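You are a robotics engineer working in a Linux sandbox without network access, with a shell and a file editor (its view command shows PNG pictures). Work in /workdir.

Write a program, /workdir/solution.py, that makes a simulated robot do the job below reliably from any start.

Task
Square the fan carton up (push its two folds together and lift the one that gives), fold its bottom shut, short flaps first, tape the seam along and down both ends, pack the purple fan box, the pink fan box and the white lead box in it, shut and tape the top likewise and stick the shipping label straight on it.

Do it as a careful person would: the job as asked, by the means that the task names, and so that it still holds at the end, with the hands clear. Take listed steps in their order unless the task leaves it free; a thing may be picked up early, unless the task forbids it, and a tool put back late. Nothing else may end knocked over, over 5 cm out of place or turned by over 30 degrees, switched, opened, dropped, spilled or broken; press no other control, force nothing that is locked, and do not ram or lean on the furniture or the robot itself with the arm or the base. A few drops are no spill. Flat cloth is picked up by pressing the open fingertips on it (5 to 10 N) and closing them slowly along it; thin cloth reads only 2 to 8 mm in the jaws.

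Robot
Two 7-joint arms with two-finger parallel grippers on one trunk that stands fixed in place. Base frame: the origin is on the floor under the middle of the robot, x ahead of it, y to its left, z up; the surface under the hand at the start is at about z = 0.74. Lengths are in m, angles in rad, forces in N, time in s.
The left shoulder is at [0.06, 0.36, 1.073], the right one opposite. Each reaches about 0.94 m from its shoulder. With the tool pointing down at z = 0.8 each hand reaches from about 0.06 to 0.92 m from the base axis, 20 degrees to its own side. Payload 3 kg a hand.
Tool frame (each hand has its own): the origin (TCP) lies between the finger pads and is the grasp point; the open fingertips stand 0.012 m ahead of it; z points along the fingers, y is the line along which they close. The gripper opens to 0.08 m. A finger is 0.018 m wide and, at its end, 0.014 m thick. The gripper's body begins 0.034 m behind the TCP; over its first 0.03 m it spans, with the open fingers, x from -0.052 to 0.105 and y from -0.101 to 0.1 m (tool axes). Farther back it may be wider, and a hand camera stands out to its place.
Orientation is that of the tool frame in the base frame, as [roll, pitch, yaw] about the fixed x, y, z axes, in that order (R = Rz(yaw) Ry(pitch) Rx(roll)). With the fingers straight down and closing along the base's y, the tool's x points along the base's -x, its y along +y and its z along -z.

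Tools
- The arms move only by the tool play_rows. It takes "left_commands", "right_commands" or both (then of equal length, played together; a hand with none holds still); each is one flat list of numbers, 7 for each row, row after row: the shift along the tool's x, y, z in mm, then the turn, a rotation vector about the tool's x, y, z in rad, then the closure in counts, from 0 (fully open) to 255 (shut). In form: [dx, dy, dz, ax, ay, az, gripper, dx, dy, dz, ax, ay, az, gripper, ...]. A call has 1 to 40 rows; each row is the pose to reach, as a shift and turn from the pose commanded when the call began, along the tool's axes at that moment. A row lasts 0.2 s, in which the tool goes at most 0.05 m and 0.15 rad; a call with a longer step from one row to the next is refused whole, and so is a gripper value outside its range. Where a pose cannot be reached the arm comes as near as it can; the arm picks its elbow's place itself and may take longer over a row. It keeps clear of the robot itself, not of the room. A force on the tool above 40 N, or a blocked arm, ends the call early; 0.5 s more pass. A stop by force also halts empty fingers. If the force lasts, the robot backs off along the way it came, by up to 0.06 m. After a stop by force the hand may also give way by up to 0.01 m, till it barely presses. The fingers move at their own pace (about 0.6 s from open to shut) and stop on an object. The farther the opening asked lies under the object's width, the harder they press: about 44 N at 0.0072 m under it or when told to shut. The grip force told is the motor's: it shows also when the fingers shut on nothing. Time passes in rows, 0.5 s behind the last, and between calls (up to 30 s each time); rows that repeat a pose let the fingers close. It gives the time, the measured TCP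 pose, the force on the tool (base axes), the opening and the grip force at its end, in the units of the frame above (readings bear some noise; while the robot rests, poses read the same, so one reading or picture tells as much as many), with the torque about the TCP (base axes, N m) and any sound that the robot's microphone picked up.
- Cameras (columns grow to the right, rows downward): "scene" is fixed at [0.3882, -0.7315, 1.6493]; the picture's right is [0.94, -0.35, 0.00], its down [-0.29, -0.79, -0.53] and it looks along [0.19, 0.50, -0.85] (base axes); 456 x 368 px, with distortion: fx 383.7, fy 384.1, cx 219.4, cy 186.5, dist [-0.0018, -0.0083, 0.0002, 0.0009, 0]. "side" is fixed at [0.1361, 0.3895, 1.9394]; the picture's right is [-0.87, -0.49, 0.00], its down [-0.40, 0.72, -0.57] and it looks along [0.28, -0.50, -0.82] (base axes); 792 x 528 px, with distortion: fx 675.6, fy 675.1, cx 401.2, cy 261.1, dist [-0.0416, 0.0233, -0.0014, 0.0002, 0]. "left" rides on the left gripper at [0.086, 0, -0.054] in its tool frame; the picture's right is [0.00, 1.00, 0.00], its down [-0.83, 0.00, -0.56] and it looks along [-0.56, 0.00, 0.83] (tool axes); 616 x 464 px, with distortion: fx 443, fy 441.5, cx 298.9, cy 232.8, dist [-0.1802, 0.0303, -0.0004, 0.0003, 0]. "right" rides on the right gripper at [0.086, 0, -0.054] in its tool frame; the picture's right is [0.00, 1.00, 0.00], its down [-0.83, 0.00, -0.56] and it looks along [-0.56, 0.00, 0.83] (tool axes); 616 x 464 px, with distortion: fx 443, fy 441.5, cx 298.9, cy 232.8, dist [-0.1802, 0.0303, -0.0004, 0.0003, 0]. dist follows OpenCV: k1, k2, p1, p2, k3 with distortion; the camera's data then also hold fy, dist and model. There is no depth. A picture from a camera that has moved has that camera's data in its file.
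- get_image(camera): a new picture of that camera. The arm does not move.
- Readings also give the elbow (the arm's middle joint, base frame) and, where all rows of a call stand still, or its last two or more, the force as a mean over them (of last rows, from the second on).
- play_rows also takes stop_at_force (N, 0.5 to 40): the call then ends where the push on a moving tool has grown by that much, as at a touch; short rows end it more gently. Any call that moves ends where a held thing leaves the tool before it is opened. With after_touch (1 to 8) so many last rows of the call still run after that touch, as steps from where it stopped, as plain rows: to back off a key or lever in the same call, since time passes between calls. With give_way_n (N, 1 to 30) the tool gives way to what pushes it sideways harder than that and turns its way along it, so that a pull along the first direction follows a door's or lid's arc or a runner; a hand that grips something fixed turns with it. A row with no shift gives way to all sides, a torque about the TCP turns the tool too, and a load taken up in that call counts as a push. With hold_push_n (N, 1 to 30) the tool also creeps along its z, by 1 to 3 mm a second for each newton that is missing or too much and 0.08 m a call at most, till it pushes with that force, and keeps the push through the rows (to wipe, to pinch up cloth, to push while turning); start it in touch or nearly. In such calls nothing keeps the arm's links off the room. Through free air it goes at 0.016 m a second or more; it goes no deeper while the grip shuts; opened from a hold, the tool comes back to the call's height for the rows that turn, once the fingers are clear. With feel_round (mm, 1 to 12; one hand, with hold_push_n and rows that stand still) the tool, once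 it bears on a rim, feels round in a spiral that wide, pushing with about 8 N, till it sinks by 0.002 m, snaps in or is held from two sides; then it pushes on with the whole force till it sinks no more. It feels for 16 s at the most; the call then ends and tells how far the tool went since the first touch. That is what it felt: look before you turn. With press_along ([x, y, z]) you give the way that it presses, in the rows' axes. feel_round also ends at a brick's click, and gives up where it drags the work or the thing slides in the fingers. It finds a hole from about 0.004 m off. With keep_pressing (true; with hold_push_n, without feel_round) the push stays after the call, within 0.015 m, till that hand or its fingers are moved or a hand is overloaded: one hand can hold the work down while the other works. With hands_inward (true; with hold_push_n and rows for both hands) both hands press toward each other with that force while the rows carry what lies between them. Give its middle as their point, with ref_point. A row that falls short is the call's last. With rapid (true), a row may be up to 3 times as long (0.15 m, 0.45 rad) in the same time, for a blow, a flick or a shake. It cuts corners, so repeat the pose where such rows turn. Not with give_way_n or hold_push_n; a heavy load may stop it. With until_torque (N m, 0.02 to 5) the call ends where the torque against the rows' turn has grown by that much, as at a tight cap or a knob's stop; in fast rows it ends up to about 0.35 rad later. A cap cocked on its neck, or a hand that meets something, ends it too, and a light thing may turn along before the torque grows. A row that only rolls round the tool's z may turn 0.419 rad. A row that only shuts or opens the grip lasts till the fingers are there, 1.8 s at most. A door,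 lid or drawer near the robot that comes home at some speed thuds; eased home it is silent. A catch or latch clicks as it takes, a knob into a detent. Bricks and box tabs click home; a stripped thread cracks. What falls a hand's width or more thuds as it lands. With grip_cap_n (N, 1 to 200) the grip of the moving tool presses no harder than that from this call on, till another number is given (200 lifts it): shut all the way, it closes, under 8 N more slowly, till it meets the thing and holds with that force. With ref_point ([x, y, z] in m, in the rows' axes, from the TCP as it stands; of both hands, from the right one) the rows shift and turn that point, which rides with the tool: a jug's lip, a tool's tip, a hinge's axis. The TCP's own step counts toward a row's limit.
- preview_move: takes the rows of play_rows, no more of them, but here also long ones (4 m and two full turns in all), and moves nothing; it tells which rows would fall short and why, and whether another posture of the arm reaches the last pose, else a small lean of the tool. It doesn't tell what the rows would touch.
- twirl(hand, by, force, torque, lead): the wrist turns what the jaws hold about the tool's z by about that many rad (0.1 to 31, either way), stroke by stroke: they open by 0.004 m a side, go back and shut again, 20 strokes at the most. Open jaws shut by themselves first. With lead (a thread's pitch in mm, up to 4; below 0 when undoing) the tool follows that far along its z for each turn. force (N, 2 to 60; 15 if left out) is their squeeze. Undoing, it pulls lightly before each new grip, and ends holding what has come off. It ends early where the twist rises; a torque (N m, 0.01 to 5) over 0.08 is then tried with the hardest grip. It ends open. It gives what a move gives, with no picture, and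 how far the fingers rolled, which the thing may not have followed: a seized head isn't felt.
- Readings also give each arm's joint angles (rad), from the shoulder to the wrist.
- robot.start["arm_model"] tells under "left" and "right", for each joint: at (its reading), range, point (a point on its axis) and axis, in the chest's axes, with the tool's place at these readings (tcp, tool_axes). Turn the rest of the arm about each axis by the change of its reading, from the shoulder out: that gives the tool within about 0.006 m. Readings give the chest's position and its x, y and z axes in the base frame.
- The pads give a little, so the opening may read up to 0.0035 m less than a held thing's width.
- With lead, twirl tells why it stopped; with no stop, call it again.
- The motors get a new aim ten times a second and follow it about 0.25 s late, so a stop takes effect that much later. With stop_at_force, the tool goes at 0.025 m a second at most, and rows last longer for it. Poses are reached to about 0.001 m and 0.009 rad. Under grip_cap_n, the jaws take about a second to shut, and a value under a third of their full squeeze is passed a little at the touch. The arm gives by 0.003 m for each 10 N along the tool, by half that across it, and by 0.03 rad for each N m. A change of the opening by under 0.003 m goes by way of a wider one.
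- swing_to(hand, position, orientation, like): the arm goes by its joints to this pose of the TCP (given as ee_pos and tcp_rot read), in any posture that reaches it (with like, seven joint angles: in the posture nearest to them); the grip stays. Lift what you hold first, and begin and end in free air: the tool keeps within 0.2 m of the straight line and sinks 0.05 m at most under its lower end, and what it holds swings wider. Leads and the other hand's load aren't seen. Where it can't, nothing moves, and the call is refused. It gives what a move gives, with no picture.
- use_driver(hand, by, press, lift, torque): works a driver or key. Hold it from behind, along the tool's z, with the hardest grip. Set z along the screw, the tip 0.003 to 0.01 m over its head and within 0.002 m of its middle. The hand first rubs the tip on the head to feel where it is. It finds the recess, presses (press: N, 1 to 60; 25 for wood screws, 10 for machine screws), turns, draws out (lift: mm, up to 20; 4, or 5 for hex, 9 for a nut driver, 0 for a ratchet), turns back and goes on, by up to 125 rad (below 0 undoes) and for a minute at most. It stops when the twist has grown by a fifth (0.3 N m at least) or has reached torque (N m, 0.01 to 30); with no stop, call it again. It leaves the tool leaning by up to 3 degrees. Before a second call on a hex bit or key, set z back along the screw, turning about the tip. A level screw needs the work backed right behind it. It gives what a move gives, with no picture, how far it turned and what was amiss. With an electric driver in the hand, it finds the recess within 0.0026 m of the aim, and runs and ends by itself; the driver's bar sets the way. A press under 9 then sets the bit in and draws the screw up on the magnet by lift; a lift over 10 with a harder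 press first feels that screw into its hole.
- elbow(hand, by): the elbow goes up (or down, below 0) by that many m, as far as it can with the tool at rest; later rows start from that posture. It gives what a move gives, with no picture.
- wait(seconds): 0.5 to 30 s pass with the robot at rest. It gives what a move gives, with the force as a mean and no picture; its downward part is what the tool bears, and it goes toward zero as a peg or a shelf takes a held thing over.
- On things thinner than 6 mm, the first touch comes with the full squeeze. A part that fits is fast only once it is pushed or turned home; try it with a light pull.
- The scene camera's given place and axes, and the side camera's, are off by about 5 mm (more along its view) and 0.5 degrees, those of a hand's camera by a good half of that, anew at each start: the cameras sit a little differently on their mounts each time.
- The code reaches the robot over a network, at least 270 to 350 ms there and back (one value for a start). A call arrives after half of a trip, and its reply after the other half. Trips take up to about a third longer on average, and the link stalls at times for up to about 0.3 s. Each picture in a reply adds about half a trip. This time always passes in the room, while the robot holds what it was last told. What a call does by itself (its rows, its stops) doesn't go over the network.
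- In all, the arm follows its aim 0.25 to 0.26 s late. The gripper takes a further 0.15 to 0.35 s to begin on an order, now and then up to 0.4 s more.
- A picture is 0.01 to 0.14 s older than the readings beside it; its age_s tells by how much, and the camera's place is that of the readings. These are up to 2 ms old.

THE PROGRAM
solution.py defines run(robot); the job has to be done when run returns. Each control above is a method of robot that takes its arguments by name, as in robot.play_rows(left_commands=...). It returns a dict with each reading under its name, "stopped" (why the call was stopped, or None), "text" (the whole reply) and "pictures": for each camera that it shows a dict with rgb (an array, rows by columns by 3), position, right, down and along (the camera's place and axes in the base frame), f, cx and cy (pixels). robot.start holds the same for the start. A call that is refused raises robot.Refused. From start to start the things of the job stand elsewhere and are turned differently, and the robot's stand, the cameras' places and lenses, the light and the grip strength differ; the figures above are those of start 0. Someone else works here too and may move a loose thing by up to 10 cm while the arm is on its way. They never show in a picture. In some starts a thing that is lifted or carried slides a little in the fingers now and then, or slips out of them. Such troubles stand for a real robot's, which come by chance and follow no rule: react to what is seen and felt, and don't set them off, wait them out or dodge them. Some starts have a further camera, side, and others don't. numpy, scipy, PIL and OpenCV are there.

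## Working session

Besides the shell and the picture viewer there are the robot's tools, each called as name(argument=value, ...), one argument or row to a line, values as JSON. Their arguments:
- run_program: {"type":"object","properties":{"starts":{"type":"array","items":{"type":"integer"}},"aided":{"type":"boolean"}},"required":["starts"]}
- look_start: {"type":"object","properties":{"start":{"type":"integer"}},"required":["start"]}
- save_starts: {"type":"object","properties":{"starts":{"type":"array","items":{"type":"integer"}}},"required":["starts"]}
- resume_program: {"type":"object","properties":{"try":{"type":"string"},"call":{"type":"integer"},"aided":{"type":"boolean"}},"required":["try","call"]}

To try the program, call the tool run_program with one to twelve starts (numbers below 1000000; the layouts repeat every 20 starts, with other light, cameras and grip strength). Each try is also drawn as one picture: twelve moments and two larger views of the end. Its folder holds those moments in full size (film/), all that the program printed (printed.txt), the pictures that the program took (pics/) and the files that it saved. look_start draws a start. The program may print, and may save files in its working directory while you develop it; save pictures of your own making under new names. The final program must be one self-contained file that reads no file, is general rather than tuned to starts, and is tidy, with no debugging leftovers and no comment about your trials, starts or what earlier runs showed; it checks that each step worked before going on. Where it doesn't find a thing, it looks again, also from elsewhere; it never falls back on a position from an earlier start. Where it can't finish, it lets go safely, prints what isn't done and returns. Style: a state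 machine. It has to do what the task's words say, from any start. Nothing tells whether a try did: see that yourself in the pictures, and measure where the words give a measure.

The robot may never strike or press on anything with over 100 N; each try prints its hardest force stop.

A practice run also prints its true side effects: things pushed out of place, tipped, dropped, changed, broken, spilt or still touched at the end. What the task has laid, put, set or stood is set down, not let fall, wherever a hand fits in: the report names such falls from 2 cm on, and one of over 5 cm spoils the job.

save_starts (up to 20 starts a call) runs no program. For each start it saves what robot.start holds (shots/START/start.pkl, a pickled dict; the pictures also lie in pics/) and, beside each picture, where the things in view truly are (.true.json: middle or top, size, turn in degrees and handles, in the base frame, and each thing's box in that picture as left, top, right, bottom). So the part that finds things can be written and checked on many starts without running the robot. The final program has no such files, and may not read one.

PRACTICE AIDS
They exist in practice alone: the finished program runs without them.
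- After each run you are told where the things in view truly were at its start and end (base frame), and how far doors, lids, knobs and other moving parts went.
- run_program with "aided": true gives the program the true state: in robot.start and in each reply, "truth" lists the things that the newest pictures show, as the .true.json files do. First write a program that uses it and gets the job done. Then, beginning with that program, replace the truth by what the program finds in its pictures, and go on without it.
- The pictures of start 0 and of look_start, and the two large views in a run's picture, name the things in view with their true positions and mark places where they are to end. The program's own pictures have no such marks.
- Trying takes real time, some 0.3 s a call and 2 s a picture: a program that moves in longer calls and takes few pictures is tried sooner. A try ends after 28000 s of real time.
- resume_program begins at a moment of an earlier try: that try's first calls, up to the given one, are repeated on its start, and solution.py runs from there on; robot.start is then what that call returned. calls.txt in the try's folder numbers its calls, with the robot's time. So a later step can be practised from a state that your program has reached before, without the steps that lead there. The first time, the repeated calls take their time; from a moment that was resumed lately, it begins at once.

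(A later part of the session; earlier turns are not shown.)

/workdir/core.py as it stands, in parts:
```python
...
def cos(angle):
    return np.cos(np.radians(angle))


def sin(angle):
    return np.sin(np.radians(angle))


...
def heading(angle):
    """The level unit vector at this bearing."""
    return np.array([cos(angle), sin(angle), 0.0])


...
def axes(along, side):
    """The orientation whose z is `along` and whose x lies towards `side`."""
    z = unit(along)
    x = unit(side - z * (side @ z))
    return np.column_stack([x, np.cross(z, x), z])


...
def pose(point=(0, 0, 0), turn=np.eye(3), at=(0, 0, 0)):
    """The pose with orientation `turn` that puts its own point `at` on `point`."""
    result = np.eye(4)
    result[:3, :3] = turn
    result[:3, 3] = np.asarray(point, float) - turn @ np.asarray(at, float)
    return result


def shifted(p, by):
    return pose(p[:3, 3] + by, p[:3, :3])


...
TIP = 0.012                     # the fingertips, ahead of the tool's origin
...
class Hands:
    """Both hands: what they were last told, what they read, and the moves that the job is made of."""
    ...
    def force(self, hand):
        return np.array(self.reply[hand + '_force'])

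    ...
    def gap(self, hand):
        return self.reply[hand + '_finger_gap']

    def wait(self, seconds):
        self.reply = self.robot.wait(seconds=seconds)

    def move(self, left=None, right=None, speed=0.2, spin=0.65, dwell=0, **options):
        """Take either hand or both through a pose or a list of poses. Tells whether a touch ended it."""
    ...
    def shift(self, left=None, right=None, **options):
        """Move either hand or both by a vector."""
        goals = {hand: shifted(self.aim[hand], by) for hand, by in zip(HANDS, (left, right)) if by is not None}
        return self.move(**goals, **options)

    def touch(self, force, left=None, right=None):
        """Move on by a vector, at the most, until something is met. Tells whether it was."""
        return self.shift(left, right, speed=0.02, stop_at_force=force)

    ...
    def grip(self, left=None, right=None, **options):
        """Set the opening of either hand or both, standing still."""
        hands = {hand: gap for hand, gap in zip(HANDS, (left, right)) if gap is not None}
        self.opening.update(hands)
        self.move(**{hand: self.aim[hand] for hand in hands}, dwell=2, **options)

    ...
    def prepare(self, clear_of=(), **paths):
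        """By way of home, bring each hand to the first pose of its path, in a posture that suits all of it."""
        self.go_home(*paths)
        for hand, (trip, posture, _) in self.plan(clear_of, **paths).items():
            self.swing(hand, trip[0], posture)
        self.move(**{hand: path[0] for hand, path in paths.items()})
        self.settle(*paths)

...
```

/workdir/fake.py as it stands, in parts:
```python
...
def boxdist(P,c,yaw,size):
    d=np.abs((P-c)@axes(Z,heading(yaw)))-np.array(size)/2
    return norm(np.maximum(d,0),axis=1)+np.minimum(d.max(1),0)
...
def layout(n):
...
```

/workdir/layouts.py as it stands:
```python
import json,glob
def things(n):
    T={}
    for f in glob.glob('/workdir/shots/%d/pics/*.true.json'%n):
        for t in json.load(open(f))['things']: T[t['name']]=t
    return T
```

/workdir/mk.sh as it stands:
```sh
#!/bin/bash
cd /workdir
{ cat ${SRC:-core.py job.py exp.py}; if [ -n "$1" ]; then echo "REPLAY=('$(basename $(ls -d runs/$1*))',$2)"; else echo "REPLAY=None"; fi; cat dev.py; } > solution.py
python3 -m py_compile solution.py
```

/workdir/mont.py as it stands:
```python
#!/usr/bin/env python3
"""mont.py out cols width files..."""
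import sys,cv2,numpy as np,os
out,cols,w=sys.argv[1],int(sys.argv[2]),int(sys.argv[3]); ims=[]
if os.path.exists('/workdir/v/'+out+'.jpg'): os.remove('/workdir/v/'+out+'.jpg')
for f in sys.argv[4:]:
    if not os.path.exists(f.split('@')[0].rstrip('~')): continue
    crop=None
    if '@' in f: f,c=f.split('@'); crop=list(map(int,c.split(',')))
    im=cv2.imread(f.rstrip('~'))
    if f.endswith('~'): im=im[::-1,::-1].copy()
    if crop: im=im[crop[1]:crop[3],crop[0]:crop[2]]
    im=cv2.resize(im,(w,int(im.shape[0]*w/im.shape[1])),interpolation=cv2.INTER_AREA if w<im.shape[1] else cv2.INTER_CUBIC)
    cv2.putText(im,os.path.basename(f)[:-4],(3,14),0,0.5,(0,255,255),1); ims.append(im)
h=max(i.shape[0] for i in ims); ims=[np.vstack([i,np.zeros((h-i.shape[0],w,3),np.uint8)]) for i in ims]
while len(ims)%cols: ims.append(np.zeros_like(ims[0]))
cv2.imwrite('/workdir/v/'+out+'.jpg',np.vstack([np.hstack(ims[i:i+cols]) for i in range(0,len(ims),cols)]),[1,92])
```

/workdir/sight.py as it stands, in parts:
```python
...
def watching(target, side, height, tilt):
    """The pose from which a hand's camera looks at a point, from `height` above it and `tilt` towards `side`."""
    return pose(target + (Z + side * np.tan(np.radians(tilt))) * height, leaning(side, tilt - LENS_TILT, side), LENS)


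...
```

View /workdir/v/a.jpg

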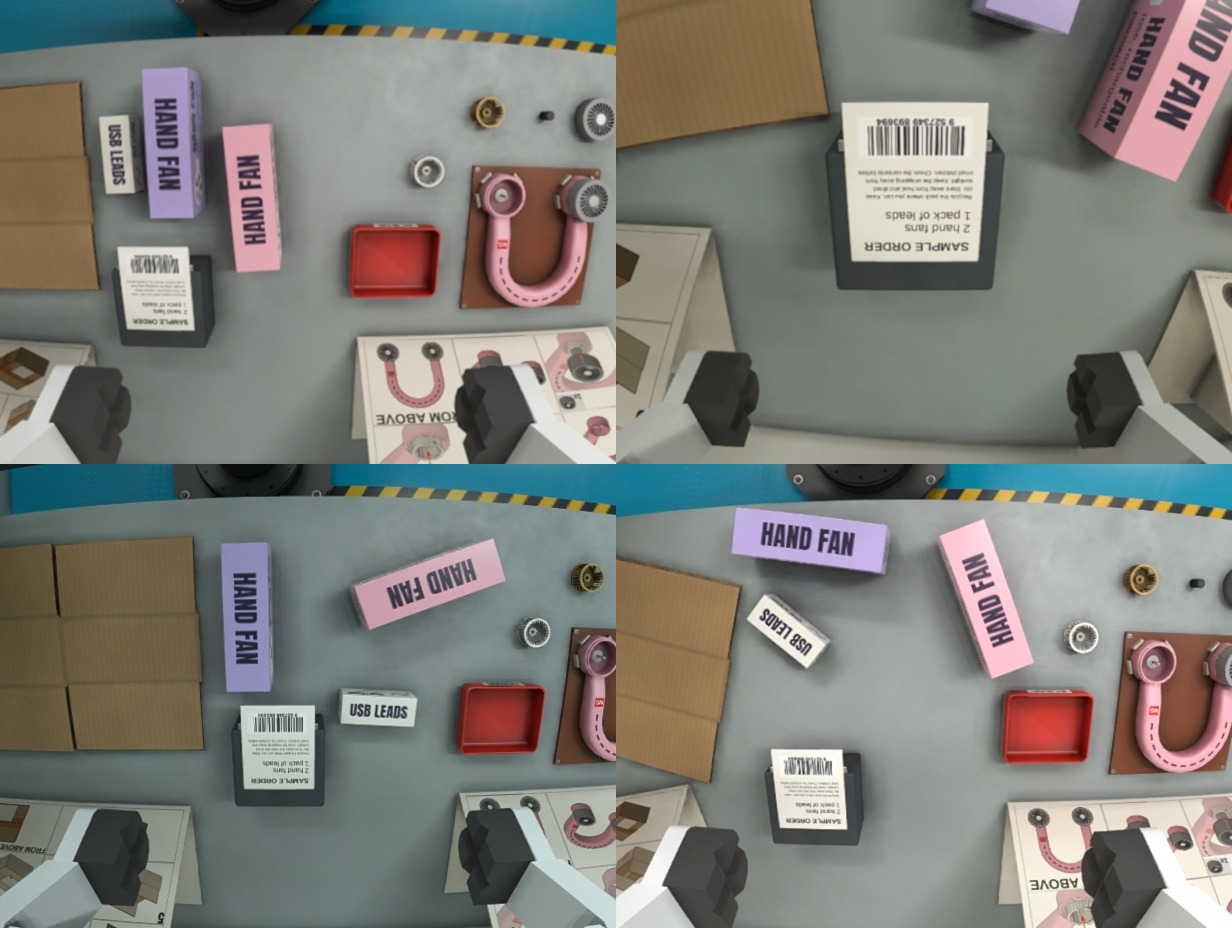

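View /workdir/v/b.jpg

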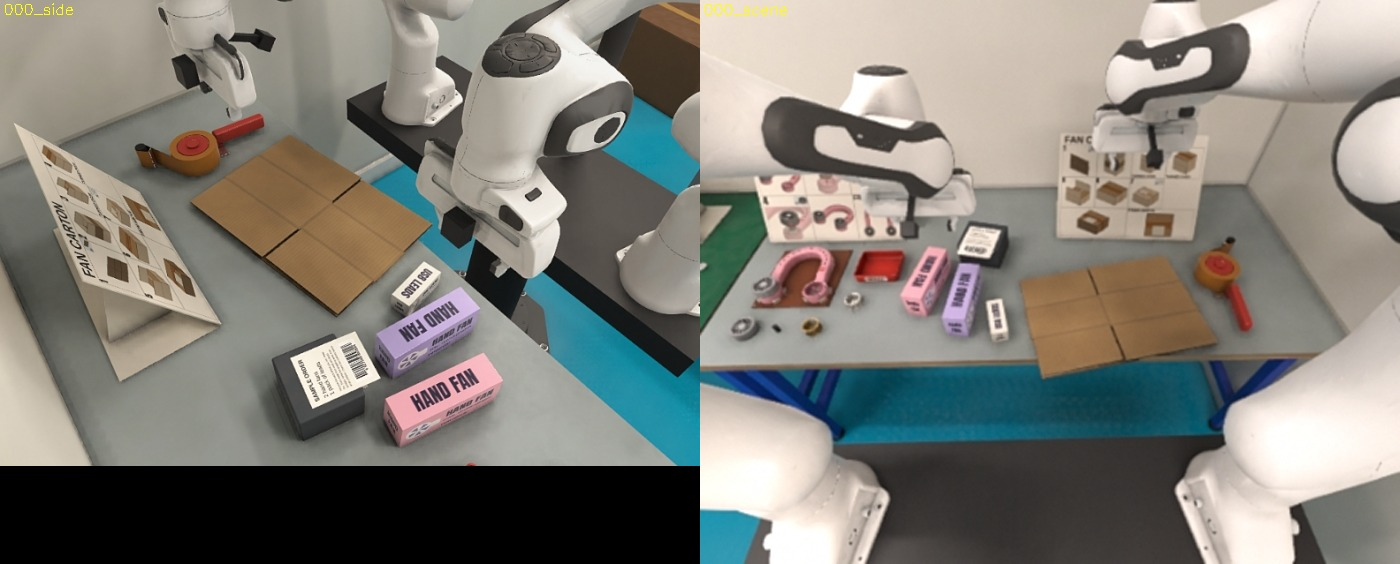

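```bash
cd /workdir && cat > t.py <<'E'
import sys; __name__='x'
exec(open('fake.py').read())
for n in range(20):
    T=layout(n); L=T['shipping label']; d=L['yaw']-90; e=np.array(L['centre'])+heading(d)*.057
    P=np.array([e+heading(d)*s for s in np.linspace(0,.15,10)]); P[:,2]=.76
    cl=min(boxdist(P,np.array(T[k]['centre']),T[k]['yaw'],T[k]['size']).min() for k in('purple fan box','pink fan box','white lead box'))
    c=T['fan carton']
    print(n,'edge %.2f'%T['edge'],'label',np.array(L['centre'][:2]),'%.0f'%(d%360),'free %.3f'%cl,'flat',(np.array(c['centre'])+.1*heading(c['yaw']))[:2],c['yaw'],'side' if os.path.exists('shots/%d/pics/000_side.png'%n) else '', '|',*['%s %.0f'%(np.array(T[k]['centre'][:2]),(T[k]['yaw']+90)%180) for k in('purple fan box','pink fan box','white lead box')])
E
python3 t.py
```

```text
0 edge 0.36 label [ 0.67 -0.04] 180 free 0.001 flat [ 0.55 -0.37] -90.0 side | [ 0.48 -0.01] 0 [0.55 0.09] 4 [ 0.5  -0.09] 1
1 edge 0.21 label [0.54 0.14] 186 free -0.010 flat [ 0.41 -0.18] -78.0 side | [0.34 0.21] 171 [0.42 0.32] 168 [0.31 0.11] 167
2 edge 0.41 label [0.72 0.05] 176 free -0.004 flat [ 0.55 -0.3 ] -98.0 side | [0.53 0.09] 179 [0.55 0.26] 100 [0.59 0.  ] 7
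3 edge 0.29 label [ 0.6  -0.01] 179 free -0.002 flat [ 0.5 -0.4] -78.0 side | [ 0.43 -0.04] 171 [0.43 0.12] 159 [ 0.53 -0.13] 4
4 edge 0.26 label [0.57 0.11] 180 free 0.009 flat [ 0.55 -0.35] -90 side | [0.4  0.07] 0 [0.36 0.29] 110 [0.53 0.24] 87
5 edge 0.26 label [0.57 0.06] 180 free 0.001 flat [ 0.45 -0.27] -90.0 side | [0.39 0.09] 0 [0.34 0.25] 24 [0.4  0.01] 1
6 edge 0.36 label [0.68 0.14] 167 free -0.020 flat [ 0.48 -0.21] -80.0 side | [0.5  0.17] 173 [0.57 0.27] 167 [0.45 0.08] 11
7 edge 0.26 label [0.57 0.16] 180 free 0.001 flat [ 0.45 -0.17] -90.0 side | [0.39 0.19] 0 [0.34 0.3 ] 19 [0.4  0.11] 1
8 edge 0.26 label [0.63 0.09] 155 free 0.021 flat [ 0.43 -0.23] -81.0 side | [0.37 0.13] 179 [0.46 0.26] 151 [0.41 0.05] 9
9 edge 0.35 label [0.66 0.  ] 181 free 0.005 flat [ 0.49 -0.31] -88.0 side | [0.49 0.04] 3 [0.57 0.17] 162 [ 0.43 -0.04] 5
10 edge 0.36 label [0.69 0.1 ] 192 free -0.019 flat [ 0.52 -0.23] -81.0 side | [0.47 0.17] 171 [0.51 0.27] 11 [0.58 0.07] 161
11 edge 0.37 label [0.69 0.12] 143 free 0.004 flat [ 0.53 -0.23] -73.0 side | [0.48 0.16] 12 [0.56 0.29] 179 [0.46 0.06] 5
12 edge 0.31 label [0.67 0.01] 180 free -0.012 flat [ 0.55 -0.35] -90 side | [0.35 0.02] 81 [0.43 0.23] 21 [ 0.47 -0.02] 50
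13 edge 0.31 label [ 0.65 -0.02] 183 free -0.015 flat [ 0.46 -0.32] -96.0 side | [0.41 0.04] 174 [0.49 0.15] 159 [ 0.51 -0.04] 170
14 edge 0.21 label [0.52 0.06] 180 free 0.001 flat [ 0.4  -0.27] -90.0 side | [0.34 0.09] 0 [0.31 0.23] 76 [0.35 0.01] 1
15 edge 0.31 label [0.62 0.06] 180 free 0.001 flat [ 0.5  -0.27] -90.0 side | [0.43 0.09] 0 [0.52 0.22] 172 [ 0.49 -0.01] 6
16 edge 0.42 label [0.71 0.07] 179 free -0.005 flat [ 0.58 -0.26] -96.0 side | [0.51 0.15] 3 [0.54 0.32] 9 [0.49 0.04] 26
17 edge 0.51 label [0.83 0.04] 176 free 0.005 flat [ 0.71 -0.26] -83.0 side | [0.65 0.08] 179 [0.64 0.2 ] 169 [0.66 0.02] 1
18 edge 0.44 label [0.76 0.04] 163 free -0.020 flat [ 0.59 -0.27] -99.0 side | [0.53 0.09] 5 [0.53 0.25] 21 [0.63 0.01] 6
19 edge 0.21 label [0.55 0.06] 180 free -0.013 flat [ 0.35 -0.27] -97.0 side | [0.35 0.08] 0 [0.32 0.28] 141 [0.36 0.01] 1
```

```bash
cd /workdir && cat > exp_label.py <<'E'
def run(robot):
    h=Hands(robot); T=robot.truth
    def snap(c='right'):
        robot.get_image(camera=c); h.wait(.5); t=T.get('shipping label'); print(c,t and (t['centre'],t['yaw'],t['tilt'],t['foot_top_z']),h.force('left').round(1),round(h.gap('left'),4))
    p=pose((.504,.168,.816-.022),axes(-Z,heading(173)),(0,0,TIP)); q=pose((.50,-.33,.83-.022),axes(-Z,heading(185)),(0,0,TIP))
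    h.opening['left']=.066
    h.move(right=pose((.5,-.6,1.2),axes(-Z,-X)))
    h.move(left=[shifted(p,Z*.1),p]); h.grip(left=0); h.move(left=[shifted(p,Z*.1),shifted(q,Z*.1),q]); h.touch(3,left=-Z*.012); h.grip(left=.07); h.shift(left=Z*.1)
    d=heading(167); L=np.array([.679,.138,.815]); left=np.cross(d,Z)
    def hand(tip,pitch,d=d): return pose(tip,axes(-d*cos(pitch)-Z*sin(pitch),np.cross(d,Z)),(0,0,TIP))
    tip=L+d*(.057-.014); pin=hand(tip,36)
    spot=np.array([.41,-.12,.752]); e=heading(185)
    h.opening['left']=.03
    h.prepare(left=[shifted(pin,d*.04+Z*.1),pin,shifted(pin,Z*.1),hand(spot+Z*.08,20,e),hand(spot,55,e)])
    h.prepare(right=[watching(L+Z*.03,heading(250),.10,68)])
    h.move(left=shifted(pin,d*.03)); snap()
    h.move(left=pin,speed=.04); snap(); h.grip(left=0); snap(); snap('left')
    for s in(.03,.06,.09,.12,.16):
        h.move(left=hand(tip-d*s*(1-cos(40))+Z*s*sin(40),36),speed=.03); snap()
    top=tip+Z*.1
    h.move(left=hand(top,10)); snap(); h.move(left=hand(top,55)); snap(); snap('left')
    h.move(left=hand(top+Z*.05,36),right=watching(spot+X*.05+Z*.03,heading(280),.17,62))
    h.move(left=hand(spot+Z*.12,36,e)); snap()
    for z,pitch in((.08,36),(.06,40),(.04,45),(.025,50),(.012,52)):
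        h.move(left=hand(spot+Z*z,pitch,e),speed=.04); snap()
    h.grip(left=.006); snap()
    for b in(.01,.025,.05):
        h.move(left=hand(spot+Z*.016+e*b,52,e),speed=.03); snap()
    h.shift(left=Z*.05); snap(); snap('side')
E
SRC="core.py sight.py job.py exp_label.py" ./mk.sh
```

```text
(no output)
```

run_program(
  starts=[6],
  aided=true,
)

```text
start 6: the program ran to its end; ended at 13 s after 5 calls; force stops 0; side effects: pk lilac is still touched; picture: runs/037_start6/film.png
truly, at the start (base frame, m): fan carton middle [0.466, -0.114, 0.742], turned -80.0 degrees; purple fan box middle [0.504, 0.168, 0.778], turned -97.0 degrees; fan carton inside top [0.422, -0.122, 0.843], turned -80.0 degrees; pink fan box middle [0.569, 0.271, 0.778], turned 77.0 degrees; white lead box middle [0.448, 0.082, 0.76], turned -79.0 degrees; shipping label middle [0.679, 0.138, 0.815], turned -103.0 degrees; fan carton back top flap middle [0.601, -0.292, 0.753], turned to 0.0 degrees (shut 90.0, open 0.0); label feeder middle [0.704, 0.132, 0.777], turned -103.0 degrees; leaflet middle [0.853, -0.303, 0.873], turned -93.0 degrees; fan carton back wall middle [0.502, -0.31, 0.753], turned to 178.0 degrees (shut 90.0, open 0.0); fan carton front top flap middle [0.566, -0.096, 0.742], turned to 0.0 degrees (shut 90.0, open 0.0); fan carton left top flap middle [0.558, -0.077, 0.749], turned to 0.0 degrees (shut 90.0, open 0.0); new impeller middle [0.523, 0.465, 0.752], turned -90.0 degrees; fan carton left wall middle [0.462, -0.094, 0.749], turned to 2.0 degrees (shut 90.0, open 0.0); red scrap tray middle [0.648, 0.425, 0.755], turned -90.0 degrees; fan carton back bottom flap middle [0.402, -0.328, 0.753], turned to 0.0 degrees (shut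 90.0, open 0.0)
truly, at the end (base frame, m): fan carton middle [0.466, -0.114, 0.742], turned -80.0 degrees; purple fan box middle [0.501, -0.314, 0.891], turned -85.0 degrees; fan carton inside top [0.422, -0.122, 0.843], turned -80.0 degrees; pink fan box middle [0.569, 0.271, 0.778], turned 77.0 degrees; white lead box middle [0.448, 0.082, 0.76], turned -79.0 degrees; shipping label middle [0.679, 0.138, 0.815], turned -103.0 degrees; fan carton back wall middle [0.502, -0.31, 0.753], turned to 178.0 degrees (shut 90.0, open 0.0); fan carton right wall middle [0.505, -0.331, 0.745], turned to 2.0 degrees (shut 90.0, open 0.0); fan carton back bottom flap middle [0.402, -0.328, 0.753], turned to 0.0 degrees (shut 90.0, open 0.0); fan carton back top flap middle [0.601, -0.292, 0.753], turned to 0.0 degrees (shut 90.0, open 0.0); fan carton right bottom flap middle [0.409, -0.348, 0.745], turned to -0.0 degrees (shut 90.0, open 0.0); fan carton right top flap middle [0.601, -0.313, 0.745], turned to -0.0 degrees (shut 90.0, open 0.0); red tape gun middle [0.556, -0.524, 0.769], turned -5.0 degrees; fan carton left wall middle [0.462, -0.094, 0.749], turned to 2.0 degrees (shut 90.0, open 0.0); fan carton front bottom flap middle [0.366, -0.132, 0.742], turned to 0.0 degrees (shut 90.0, open 0.0); fan carton front top flap middle [0.566, -0.096, 0.742], turned to 0.0 degrees (shut 90.0, open 0.0)
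truly, parts that move: fan carton back top flap turns from 90 (shut) to 0 (open) degrees: 0 at the start, 0 to 0 on the way, 0 at the end; fan carton back wall turns from 90 (shut) to 0 (open) degrees: 178 at the start, 178 to 178 on the way, 178 at the end; fan carton front top flap turns from 90 (shut) to 0 (open) degrees: 0 at the start, 0 to 0 on the way, 0 at the end; fan carton left top flap turns from 90 (shut) to 0 (open) degrees: 0 at the start, 0 to 0 on the way, 0 at the end; fan carton left wall turns from 90 (shut) to 0 (open) degrees: 2 at the start, 2 to 2 on the way, 2 at the end; fan carton back bottom flap turns from 90 (shut) to 0 (open) degrees: 0 at the start, 0 to 0 on the way, 0 at the end; fan carton left bottom flap turns from 90 (shut) to 0 (open) degrees: 0 at the start, 0 to 0 on the way, 0 at the end; fan carton front bottom flap turns from 90 (shut) to 0 (open) degrees: 0 at the start, 0 to 0 on the way, 0 at the end
#4 ABORT a move was cut short: out of reach
```

```bash
cd /workdir && python3 trace.py 037 x q | cut -c1-400
```

```text
1 | R F0,-0,0 g80 500,-598,1199 q-0.2,-0.2,-0.3,2.0,-0.1,1.4,-0.4 |  c466,-114,742/-80/0 
2 | L F-0,0,0 g66 502,168,805 q0.3,0.3,0.1,2.4,-0.1,0.4,0.4 
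3 | L F-0,-1,3 g53 503,168,806 q0.3,0.3,0.1,2.4,-0.1,0.4,0.4 
4 | L F1,-1,-2 g53 500,-315,918 q0.9,1.2,0.2,0.5,-0.2,1.4,1.1 !!left hand out of reach, approached as far as the arm can: row 16 (row 16: the arm is stretched; short by 0.017 m and 0.0 rad)
```

```bash
cd /workdir && sed -i 's/q=pose((.50,-.33,.83-.022),axes(-Z,heading(185))/q=pose((.42,.42,.822-.022),axes(-Z,heading(110))/' exp_label.py && SRC="core.py sight.py job.py exp_label.py" ./mk.sh
```

```text
(no output)
```

run_program(
  starts=[6],
  aided=true,
)

```text
start 6: the program ran to its end; ended at 69 s after 41 calls; force stops 0; side effects: pk label is still touched; picture: runs/038_start6/film.png
truly, at the start (base frame, m): fan carton middle [0.466, -0.114, 0.742], turned -80.0 degrees; purple fan box middle [0.504, 0.168, 0.778], turned -97.0 degrees; fan carton inside top [0.422, -0.122, 0.843], turned -80.0 degrees; pink fan box middle [0.569, 0.271, 0.778], turned 77.0 degrees; white lead box middle [0.448, 0.082, 0.76], turned -79.0 degrees; shipping label middle [0.679, 0.138, 0.815], turned -103.0 degrees; fan carton back top flap middle [0.601, -0.292, 0.753], turned to 0.0 degrees (shut 90.0, open 0.0); label feeder middle [0.704, 0.132, 0.777], turned -103.0 degrees; leaflet middle [0.853, -0.303, 0.873], turned -93.0 degrees; fan carton back wall middle [0.502, -0.31, 0.753], turned to 178.0 degrees (shut 90.0, open 0.0); fan carton front top flap middle [0.566, -0.096, 0.742], turned to 0.0 degrees (shut 90.0, open 0.0); fan carton left top flap middle [0.558, -0.077, 0.749], turned to 0.0 degrees (shut 90.0, open 0.0); new impeller middle [0.523, 0.465, 0.752], turned -90.0 degrees; fan carton left wall middle [0.462, -0.094, 0.749], turned to 2.0 degrees (shut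 90.0, open 0.0); red scrap tray middle [0.648, 0.425, 0.755], turned -90.0 degrees; fan carton back bottom flap middle [0.402, -0.328, 0.753], turned to 0.0 degrees (shut 90.0, open 0.0)
truly, at the end (base frame, m): purple fan box middle [0.421, 0.417, 0.778], turned -160.0 degrees; fan carton inside top [0.422, -0.122, 0.843], turned -80.0 degrees; pink fan box middle [0.569, 0.271, 0.778], turned 77.0 degrees; white lead box middle [0.448, 0.082, 0.76], turned -79.0 degrees; shipping label middle [0.688, 0.137, 0.89], turned -103.0 degrees; label feeder middle [0.704, 0.132, 0.777], turned -103.0 degrees; fan carton left top flap middle [0.558, -0.077, 0.749], turned to 0.0 degrees (shut 90.0, open 0.0); fan carton front top flap middle [0.566, -0.096, 0.742], turned to 0.0 degrees (shut 90.0, open 0.0); fan carton left wall middle [0.462, -0.094, 0.749], turned to 2.0 degrees (shut 90.0, open 0.0); red scrap tray middle [0.648, 0.425, 0.755], turned -90.0 degrees; fan carton left bottom flap middle [0.367, -0.111, 0.749], turned to 0.0 degrees (shut 90.0, open 0.0); fan carton back top flap middle [0.601, -0.292, 0.753], turned to 0.0 degrees (shut 90.0, open 0.0); fan carton front bottom flap middle [0.366, -0.132, 0.742], turned to 0.0 degrees (shut 90.0, open 0.0); new impeller middle [0.523, 0.465, 0.752], turned -90.0 degrees; fan carton back wall middle [0.502, -0.31, 0.753], turned to 178.0 degrees (shut 90.0, open 0.0); leaflet middle [0.853, -0.303, 0.873], turned -93.0 degrees
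truly, parts that move: fan carton back top flap turns from 90 (shut) to 0 (open) degrees: 0 at the start, 0 to 0 on the way, 0 at the end; fan carton back wall turns from 90 (shut) to 0 (open) degrees: 178 at the start, 178 to 178 on the way, 178 at the end; fan carton front top flap turns from 90 (shut) to 0 (open) degrees: 0 at the start, 0 to 0 on the way, 0 at the end; fan carton left top flap turns from 90 (shut) to 0 (open) degrees: 0 at the start, 0 to 0 on the way, 0 at the end; fan carton left wall turns from 90 (shut) to 0 (open) degrees: 2 at the start, 2 to 2 on the way, 2 at the end; fan carton back bottom flap turns from 90 (shut) to 0 (open) degrees: 0 at the start, 0 to 0 on the way, 0 at the end; fan carton left bottom flap turns from 90 (shut) to 0 (open) degrees: 0 at the start, 0 to 0 on the way, 0 at the end; fan carton front bottom flap turns from 90 (shut) to 0 (open) degrees: 0 at the start, 0 to 0 on the way, 0 at the end
#16 right ([0.679, 0.138, 0.815], -103.0, 0, [0.814, 0.816]) [-0.4  0.5  0.6] 0.0305
#19 right ([0.679, 0.138, 0.815], -103.0, 0, [0.814, 0.816]) [ 0.6 -0.2 -0.4] 0.0305
#22 right ([0.679, 0.138, 0.821], -103.0, 0, [0.815, 0.826]) [-6.7  1.7 16.3] 0.0035
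#24 left ([0.679, 0.138, 0.821], -103.0, 0, [0.815, 0.827]) [-5.6  2.9 16.1] 0.0038
#27 right ([0.686, 0.136, 0.828], -103.0, 5, [0.815, 0.841]) [ 0.2 -0.1 -0.5] 0.0006
#30 right ([0.69, 0.135, 0.838], -103.0, 24, [0.815, 0.861]) [ 0.1 -0.6 -0.4] 0.0006
#33 right ([0.693, 0.135, 0.847], -103.0, 36, [0.815, 0.88]) [0.4 0.8 0.3] 0.0006
#36 right ([0.693, 0.135, 0.859], -103.0, 48, [0.818, 0.899]) [-1.2  0.2 -0.2] 0.0006
#39 right ([0.702, 0.133, 0.885], -103.0, 48, [0.845, 0.926]) [-0.1 -0.4  0.9] 0.0006
#40 ABORT a move was cut short: out of reach
```

```bash
cd /workdir && python3 trace.py 038 8 50 x q | cut -c1-300 | grep -v wait; python3 mont.py a 3 480 runs/038*/pics/0[1-4]*_right.png runs/038*/pics/0[1-4]*_left.png
```

```text
8 | L F-1,0,-1 g30 462,301,1123 q0.2,-0.5,-0.0,2.4,-0.0,1.2,-1.1 |  c466,-114,742/-80/0 
9 swing | L F0,0,-1 g30 624,263,1208 q-0.3,-0.1,0.3,1.8,-2.8,-0.5,1.2 
10 | L F-1,-1,-1 g30 588,163,922 q0.2,0.2,0.1,2.3,-2.8,0.3,1.3 
11 | R F0,0,-1 g80 478,-463,1144 q-0.1,-0.4,-0.1,2.3,-0.1,1.2,-0.2 
12 swing | R F1,0,-0 g80 526,-336,1192 q-0.2,-0.4,-0.0,2.3,0.7,1.2,-1.6 
13 | R F-0,1,-0 g80 629,2,960 q0.2,0.4,0.3,2.0,1.0,0.4,-1.6 
14 | L F-1,0,1 g30 598,154,820 q0.2,0.5,0.1,2.2,-2.9,0.5,1.4 
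17 | L F0,1,0 g30 628,147,821 q0.2,0.5,0.1,2.1,-2.8,0.5,1.3 
20 | L F-7,2,16 g4 626,148,827 q0.2,0.5,0.1,2.1,-2.9,0.5,1.3 
25 | L F1,0,0 g1 635,145,840 q0.2,0.5,0.1,2.1,-2.8,0.4,1.3 
28 | L F0,-1,-0 g1 642,144,860 q0.2,0.5,0.1,2.1,-2.8,0.4,1.3 
31 | L F-0,-0,0 g1 648,143,879 q0.2,0.4,0.1,2.1,-2.8,0.3,1.2 
34 | L F0,0,-1 g1 655,141,898 q0.2,0.4,0.1,2.0,-2.7,0.3,1.2 
37 | L F-1,0,0 g1 664,140,925 q0.2,0.4,0.1,2.0,-2.7,0.2,1.2 
40 | L F1,-1,0 g1 643,145,920 q-0.4,0.4,0.7,2.3,-2.9,0.7,1.1 !!left hand out of reach, approached as far as the arm can: row 3 (row 3: joint 5 at its end (1 is at the shoulder); short by 0.008 m and 0.087 rad)
```

View /workdir/v/a.jpg

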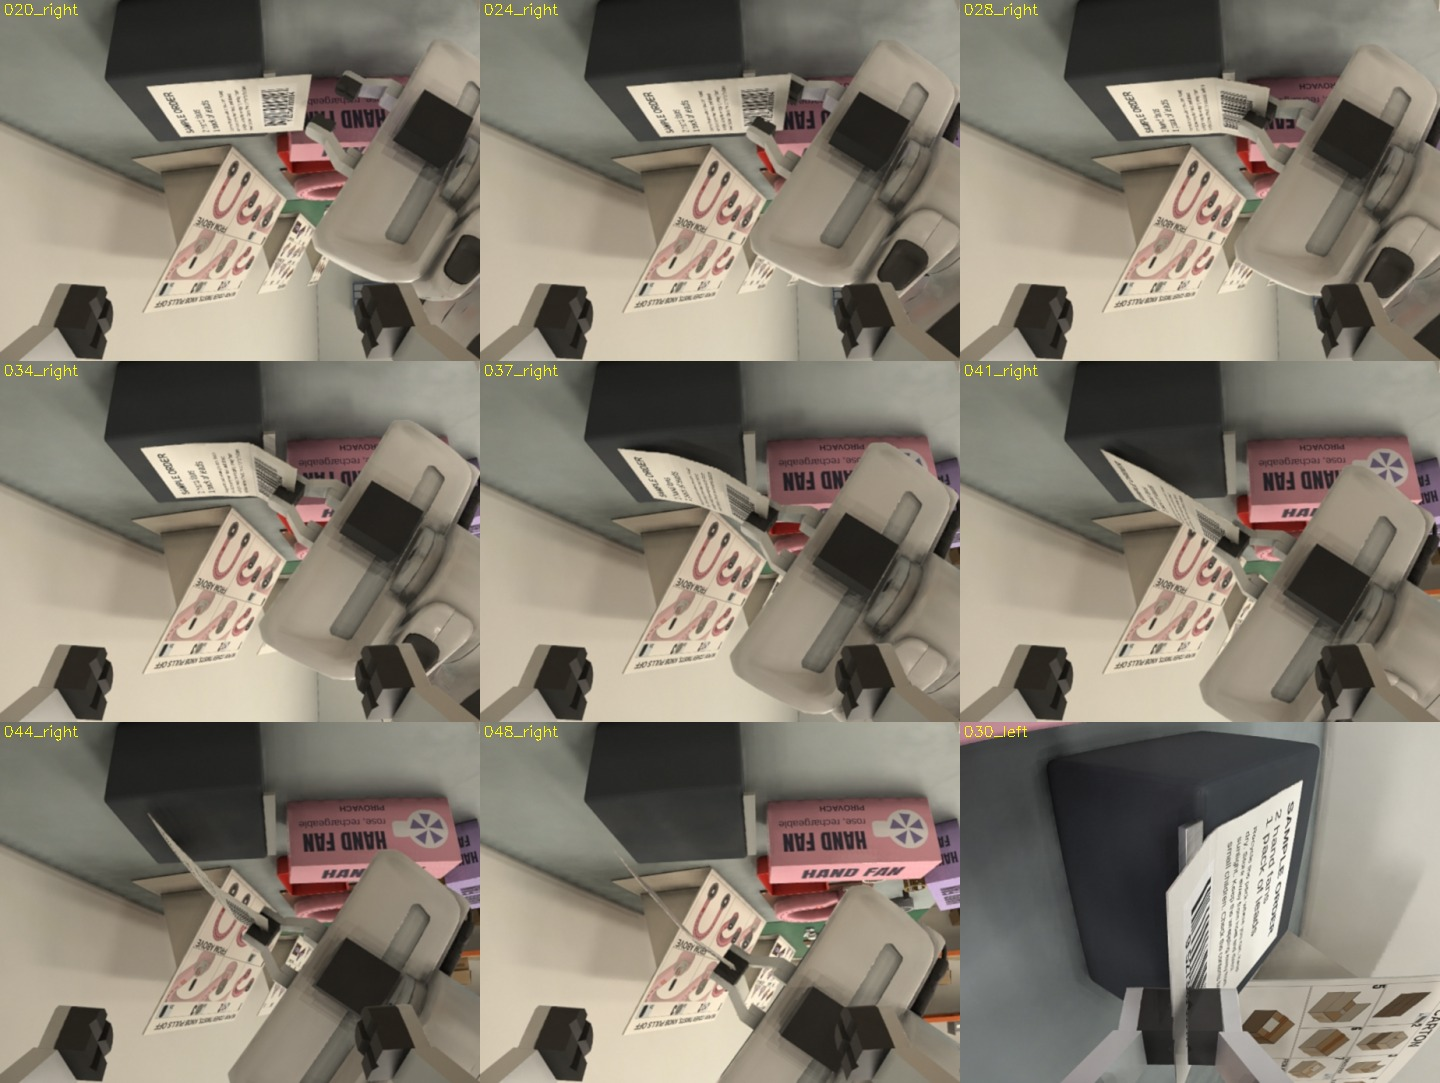

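```bash
cd /workdir && python3 - <<'E'
s=open('exp_label.py').read()
a=s.index("    tip=L+d*")
s=s[:a]+'''    tip=L+d*(.057-.014)+Z*.006; pin=hand(tip,36)
    far=np.array([.51,-.11,.7515]); e=heading(185)
    def lay(a,r,pitch,up=0): return hand(far+e*r*cos(a)+Z*(r*sin(a)+up),pitch,e)
    way=[lay(49,.097,36,.03),lay(49,.097,36,.002),lay(40,.096,38),lay(30,.096,42),lay(20,.096,46),lay(12,.095,50),lay(7.5,.094,52)]
    h.opening['left']=.03
    h.prepare(left=[shifted(pin,d*.04+Z*.1),pin,shifted(pin,Z*.14),shifted(way[0],Z*.1),*way])
    h.prepare(right=[watching(far-X*.05+Z*.03,heading(280),.12,66)])
    h.move(left=shifted(pin,d*.03))
    h.move(left=pin,speed=.04); h.grip(left=0); snap('left')
    h.move(left=[hand(tip-d*s*(1-cos(40))+Z*s*sin(40),36) for s in(.1,.16)]+[shifted(pin,Z*.14)],speed=.04)
    h.move(left=[shifted(way[0],Z*.1),way[0]],speed=.1); snap()
    for w in way[1:]:
        h.move(left=w,speed=.03); snap()
    h.grip(left=.005); snap()
    for b in(.008,.02,.04):
        h.move(left=shifted(way[-1],Z*(.003+b*.3)+e*b),speed=.03); snap()
    h.shift(left=Z*.05); snap(); snap('side')
'''
open('exp_label.py','w').write(s)
E
SRC="core.py sight.py job.py exp_label.py" ./mk.sh
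```

```text
(no output)
```

run_program(
  starts=[6],
  aided=true,
)

```text
start 6: the program ran to its end; ended at 94 s after 57 calls; force stops 0; side effects: none; picture: runs/039_start6/film.png
truly, at the start (base frame, m): fan carton middle [0.466, -0.114, 0.742], turned -80.0 degrees; purple fan box middle [0.504, 0.168, 0.778], turned -97.0 degrees; fan carton inside top [0.422, -0.122, 0.843], turned -80.0 degrees; pink fan box middle [0.569, 0.271, 0.778], turned 77.0 degrees; white lead box middle [0.448, 0.082, 0.76], turned -79.0 degrees; shipping label middle [0.679, 0.138, 0.815], turned -103.0 degrees; fan carton back top flap middle [0.601, -0.292, 0.753], turned to 0.0 degrees (shut 90.0, open 0.0); label feeder middle [0.704, 0.132, 0.777], turned -103.0 degrees; leaflet middle [0.853, -0.303, 0.873], turned -93.0 degrees; fan carton back wall middle [0.502, -0.31, 0.753], turned to 178.0 degrees (shut 90.0, open 0.0); fan carton front top flap middle [0.566, -0.096, 0.742], turned to 0.0 degrees (shut 90.0, open 0.0); fan carton left top flap middle [0.558, -0.077, 0.749], turned to 0.0 degrees (shut 90.0, open 0.0); new impeller middle [0.523, 0.465, 0.752], turned -90.0 degrees; fan carton left wall middle [0.462, -0.094, 0.749], turned to 2.0 degrees (shut 90.0, open 0.0); red scrap tray middle [0.648, 0.425, 0.755], turned -90.0 degrees; fan carton back bottom flap middle [0.402, -0.328, 0.753], turned to 0.0 degrees (shut 90.0, open 0.0)
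truly, at the end (base frame, m): fan carton middle [0.422, -0.105, 0.742], turned -67.0 degrees; purple fan box middle [0.421, 0.417, 0.778], turned -160.0 degrees; fan carton inside top [0.381, -0.122, 0.843], turned -67.0 degrees; pink fan box middle [0.569, 0.271, 0.778], turned 77.0 degrees; white lead box middle [0.448, 0.082, 0.76], turned -79.0 degrees; shipping label middle [0.412, -0.11, 0.752], turned -73.0 degrees; fan carton left bottom flap middle [0.325, -0.124, 0.749], turned to 0.2 degrees (shut 90.0, open 0.0); fan carton front bottom flap middle [0.329, -0.144, 0.742], turned to 0.1 degrees (shut 90.0, open 0.0); fan carton left wall middle [0.415, -0.086, 0.749], turned to 2.0 degrees (shut 90.0, open 0.0); fan carton back wall middle [0.5, -0.289, 0.753], turned to 178.0 degrees (shut 90.0, open 0.0); fan carton left top flap middle [0.504, -0.048, 0.749], turned to 0.0 degrees (shut 90.0, open 0.0); fan carton front top flap middle [0.516, -0.065, 0.742], turned to 0.0 degrees (shut 90.0, open 0.0); fan carton back bottom flap middle [0.407, -0.328, 0.753], turned to 0.0 degrees (shut 90.0, open 0.0); fan carton back top flap middle [0.594, -0.249, 0.753], turned to 0.0 degrees (shut 90.0, open 0.0); fan carton right top flap middle [0.598, -0.269, 0.745], turned to 0.0 degrees (shut 90.0, open 0.0); red tape gun middle [0.556, -0.524, 0.769], turned -5.0 degrees
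truly, parts that move: fan carton back top flap turns from 90 (shut) to 0 (open) degrees: 0 at the start, 0 to 0 on the way, 0 at the end; fan carton back wall turns from 90 (shut) to 0 (open) degrees: 178 at the start, 178 to 178 on the way, 178 at the end; fan carton front top flap turns from 90 (shut) to 0 (open) degrees: 0 at the start, 0 to 0 on the way, 0 at the end; fan carton left top flap turns from 90 (shut) to 0 (open) degrees: 0 at the start, 0 to 0 on the way, 0 at the end; fan carton left wall turns from 90 (shut) to 0 (open) degrees: 2 at the start, 2 to 2 on the way, 2 at the end; fan carton back bottom flap turns from 90 (shut) to 0 (open) degrees: 0 at the start, 0 to 0 on the way, 0 at the end; fan carton left bottom flap turns from 90 (shut) to 0 (open) degrees: 0 at the start, 0 to 0.3 on the way, 0.2 at the end; fan carton front bottom flap turns from 90 (shut) to 0 (open) degrees: 0 at the start, 0 to 0.1 on the way, 0.1 at the end
#18 left ([0.681, 0.137, 0.823], -103.0, 0, [0.815, 0.831]) [-7.3  2.  15.1] 0.0016
#22 right ([0.477, -0.113, 0.821], -85.0, 48, [0.78, 0.861]) [ 0.5  0.8 -0.3] 0.0002
#25 right ([0.479, -0.113, 0.793], -85.0, 47, [0.753, 0.833]) [ 0.3 -0.1 -0.8] 0.0002
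#28 right ([0.475, -0.114, 0.786], -85.0, 37, [0.752, 0.82]) [0.3 0.8 0.8] 0.0002
#31 right ([0.468, -0.114, 0.779], -85.0, 28, [0.751, 0.807]) [ 0.2 -0.4 -0.1] 0.0002
#34 right ([0.463, -0.115, 0.772], -85.0, 18, [0.751, 0.792]) [ 0.1  0.7 -0.2] 0.0002
#37 right ([0.461, -0.116, 0.766], -85.0, 2, [0.75, 0.782]) [-2.1  4.3 10.2] 0.0002
#40 right ([0.461, -0.116, 0.765], -85.0, 2, [0.75, 0.781]) [-5.   6.3 19.3] 0.0006
#43 right ([0.46, -0.116, 0.766], -85.0, 2, [0.75, 0.781]) [ 0.5  0.2 -0.5] 0.0047
#46 right ([0.454, -0.115, 0.764], -84.0, 2, [0.75, 0.777]) [ 1.  -0.1  0.3] 0.0047
#49 right ([0.441, -0.112, 0.766], -79.0, 2, [0.75, 0.782]) [-0.7  0.   0.3] 0.0047
#52 right ([0.42, -0.107, 0.768], -73.0, 2, [0.75, 0.785]) [-0.3 -0.3 -0.7] 0.0047
#55 right ([0.412, -0.11, 0.752], -73.0, 2, [0.75, 0.754]) [ 0.  -0.7  0.1] 0.0047
#57 side ([0.412, -0.11, 0.752], -73.0, 2, [0.75, 0.754]) [-0.9  0.2 -0.3] 0.0047
```

```bash
cd /workdir && python3 trace.py 039 18 60 x | cut -c1-200 | grep -v wait; python3 mont.py a 3 480 runs/039*/pics/0[2-9]*_right.png
```

```text
19 | L F0,0,1 g0 629,148,966 
20 | L F-0,-0,-1 g0 436,-119,862 
23 | L F0,1,0 g0 437,-118,833 
26 | L F-1,0,1 g0 427,-120,821 
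29 | L F-0,1,-0 g0 419,-120,808 
32 | L F0,-0,1 g0 412,-121,793 
35 | L F-0,3,7 g0 410,-121,782 
38 | L F-4,6,20 g0 410,-122,781 
41 | L F-1,-0,0 g5 410,-122,783 |  c465,-114,742/-80/0 
44 | L F1,-1,-0 g5 402,-122,778 |  c461,-113,742/-78/0 
47 | L F0,0,-0 g5 391,-123,783 |  c446,-110,742/-73/0 
50 | L F-0,1,0 g5 370,-125,789 |  c422,-105,742/-67/0 
53 | L F1,0,-0 g5 370,-126,838 
```

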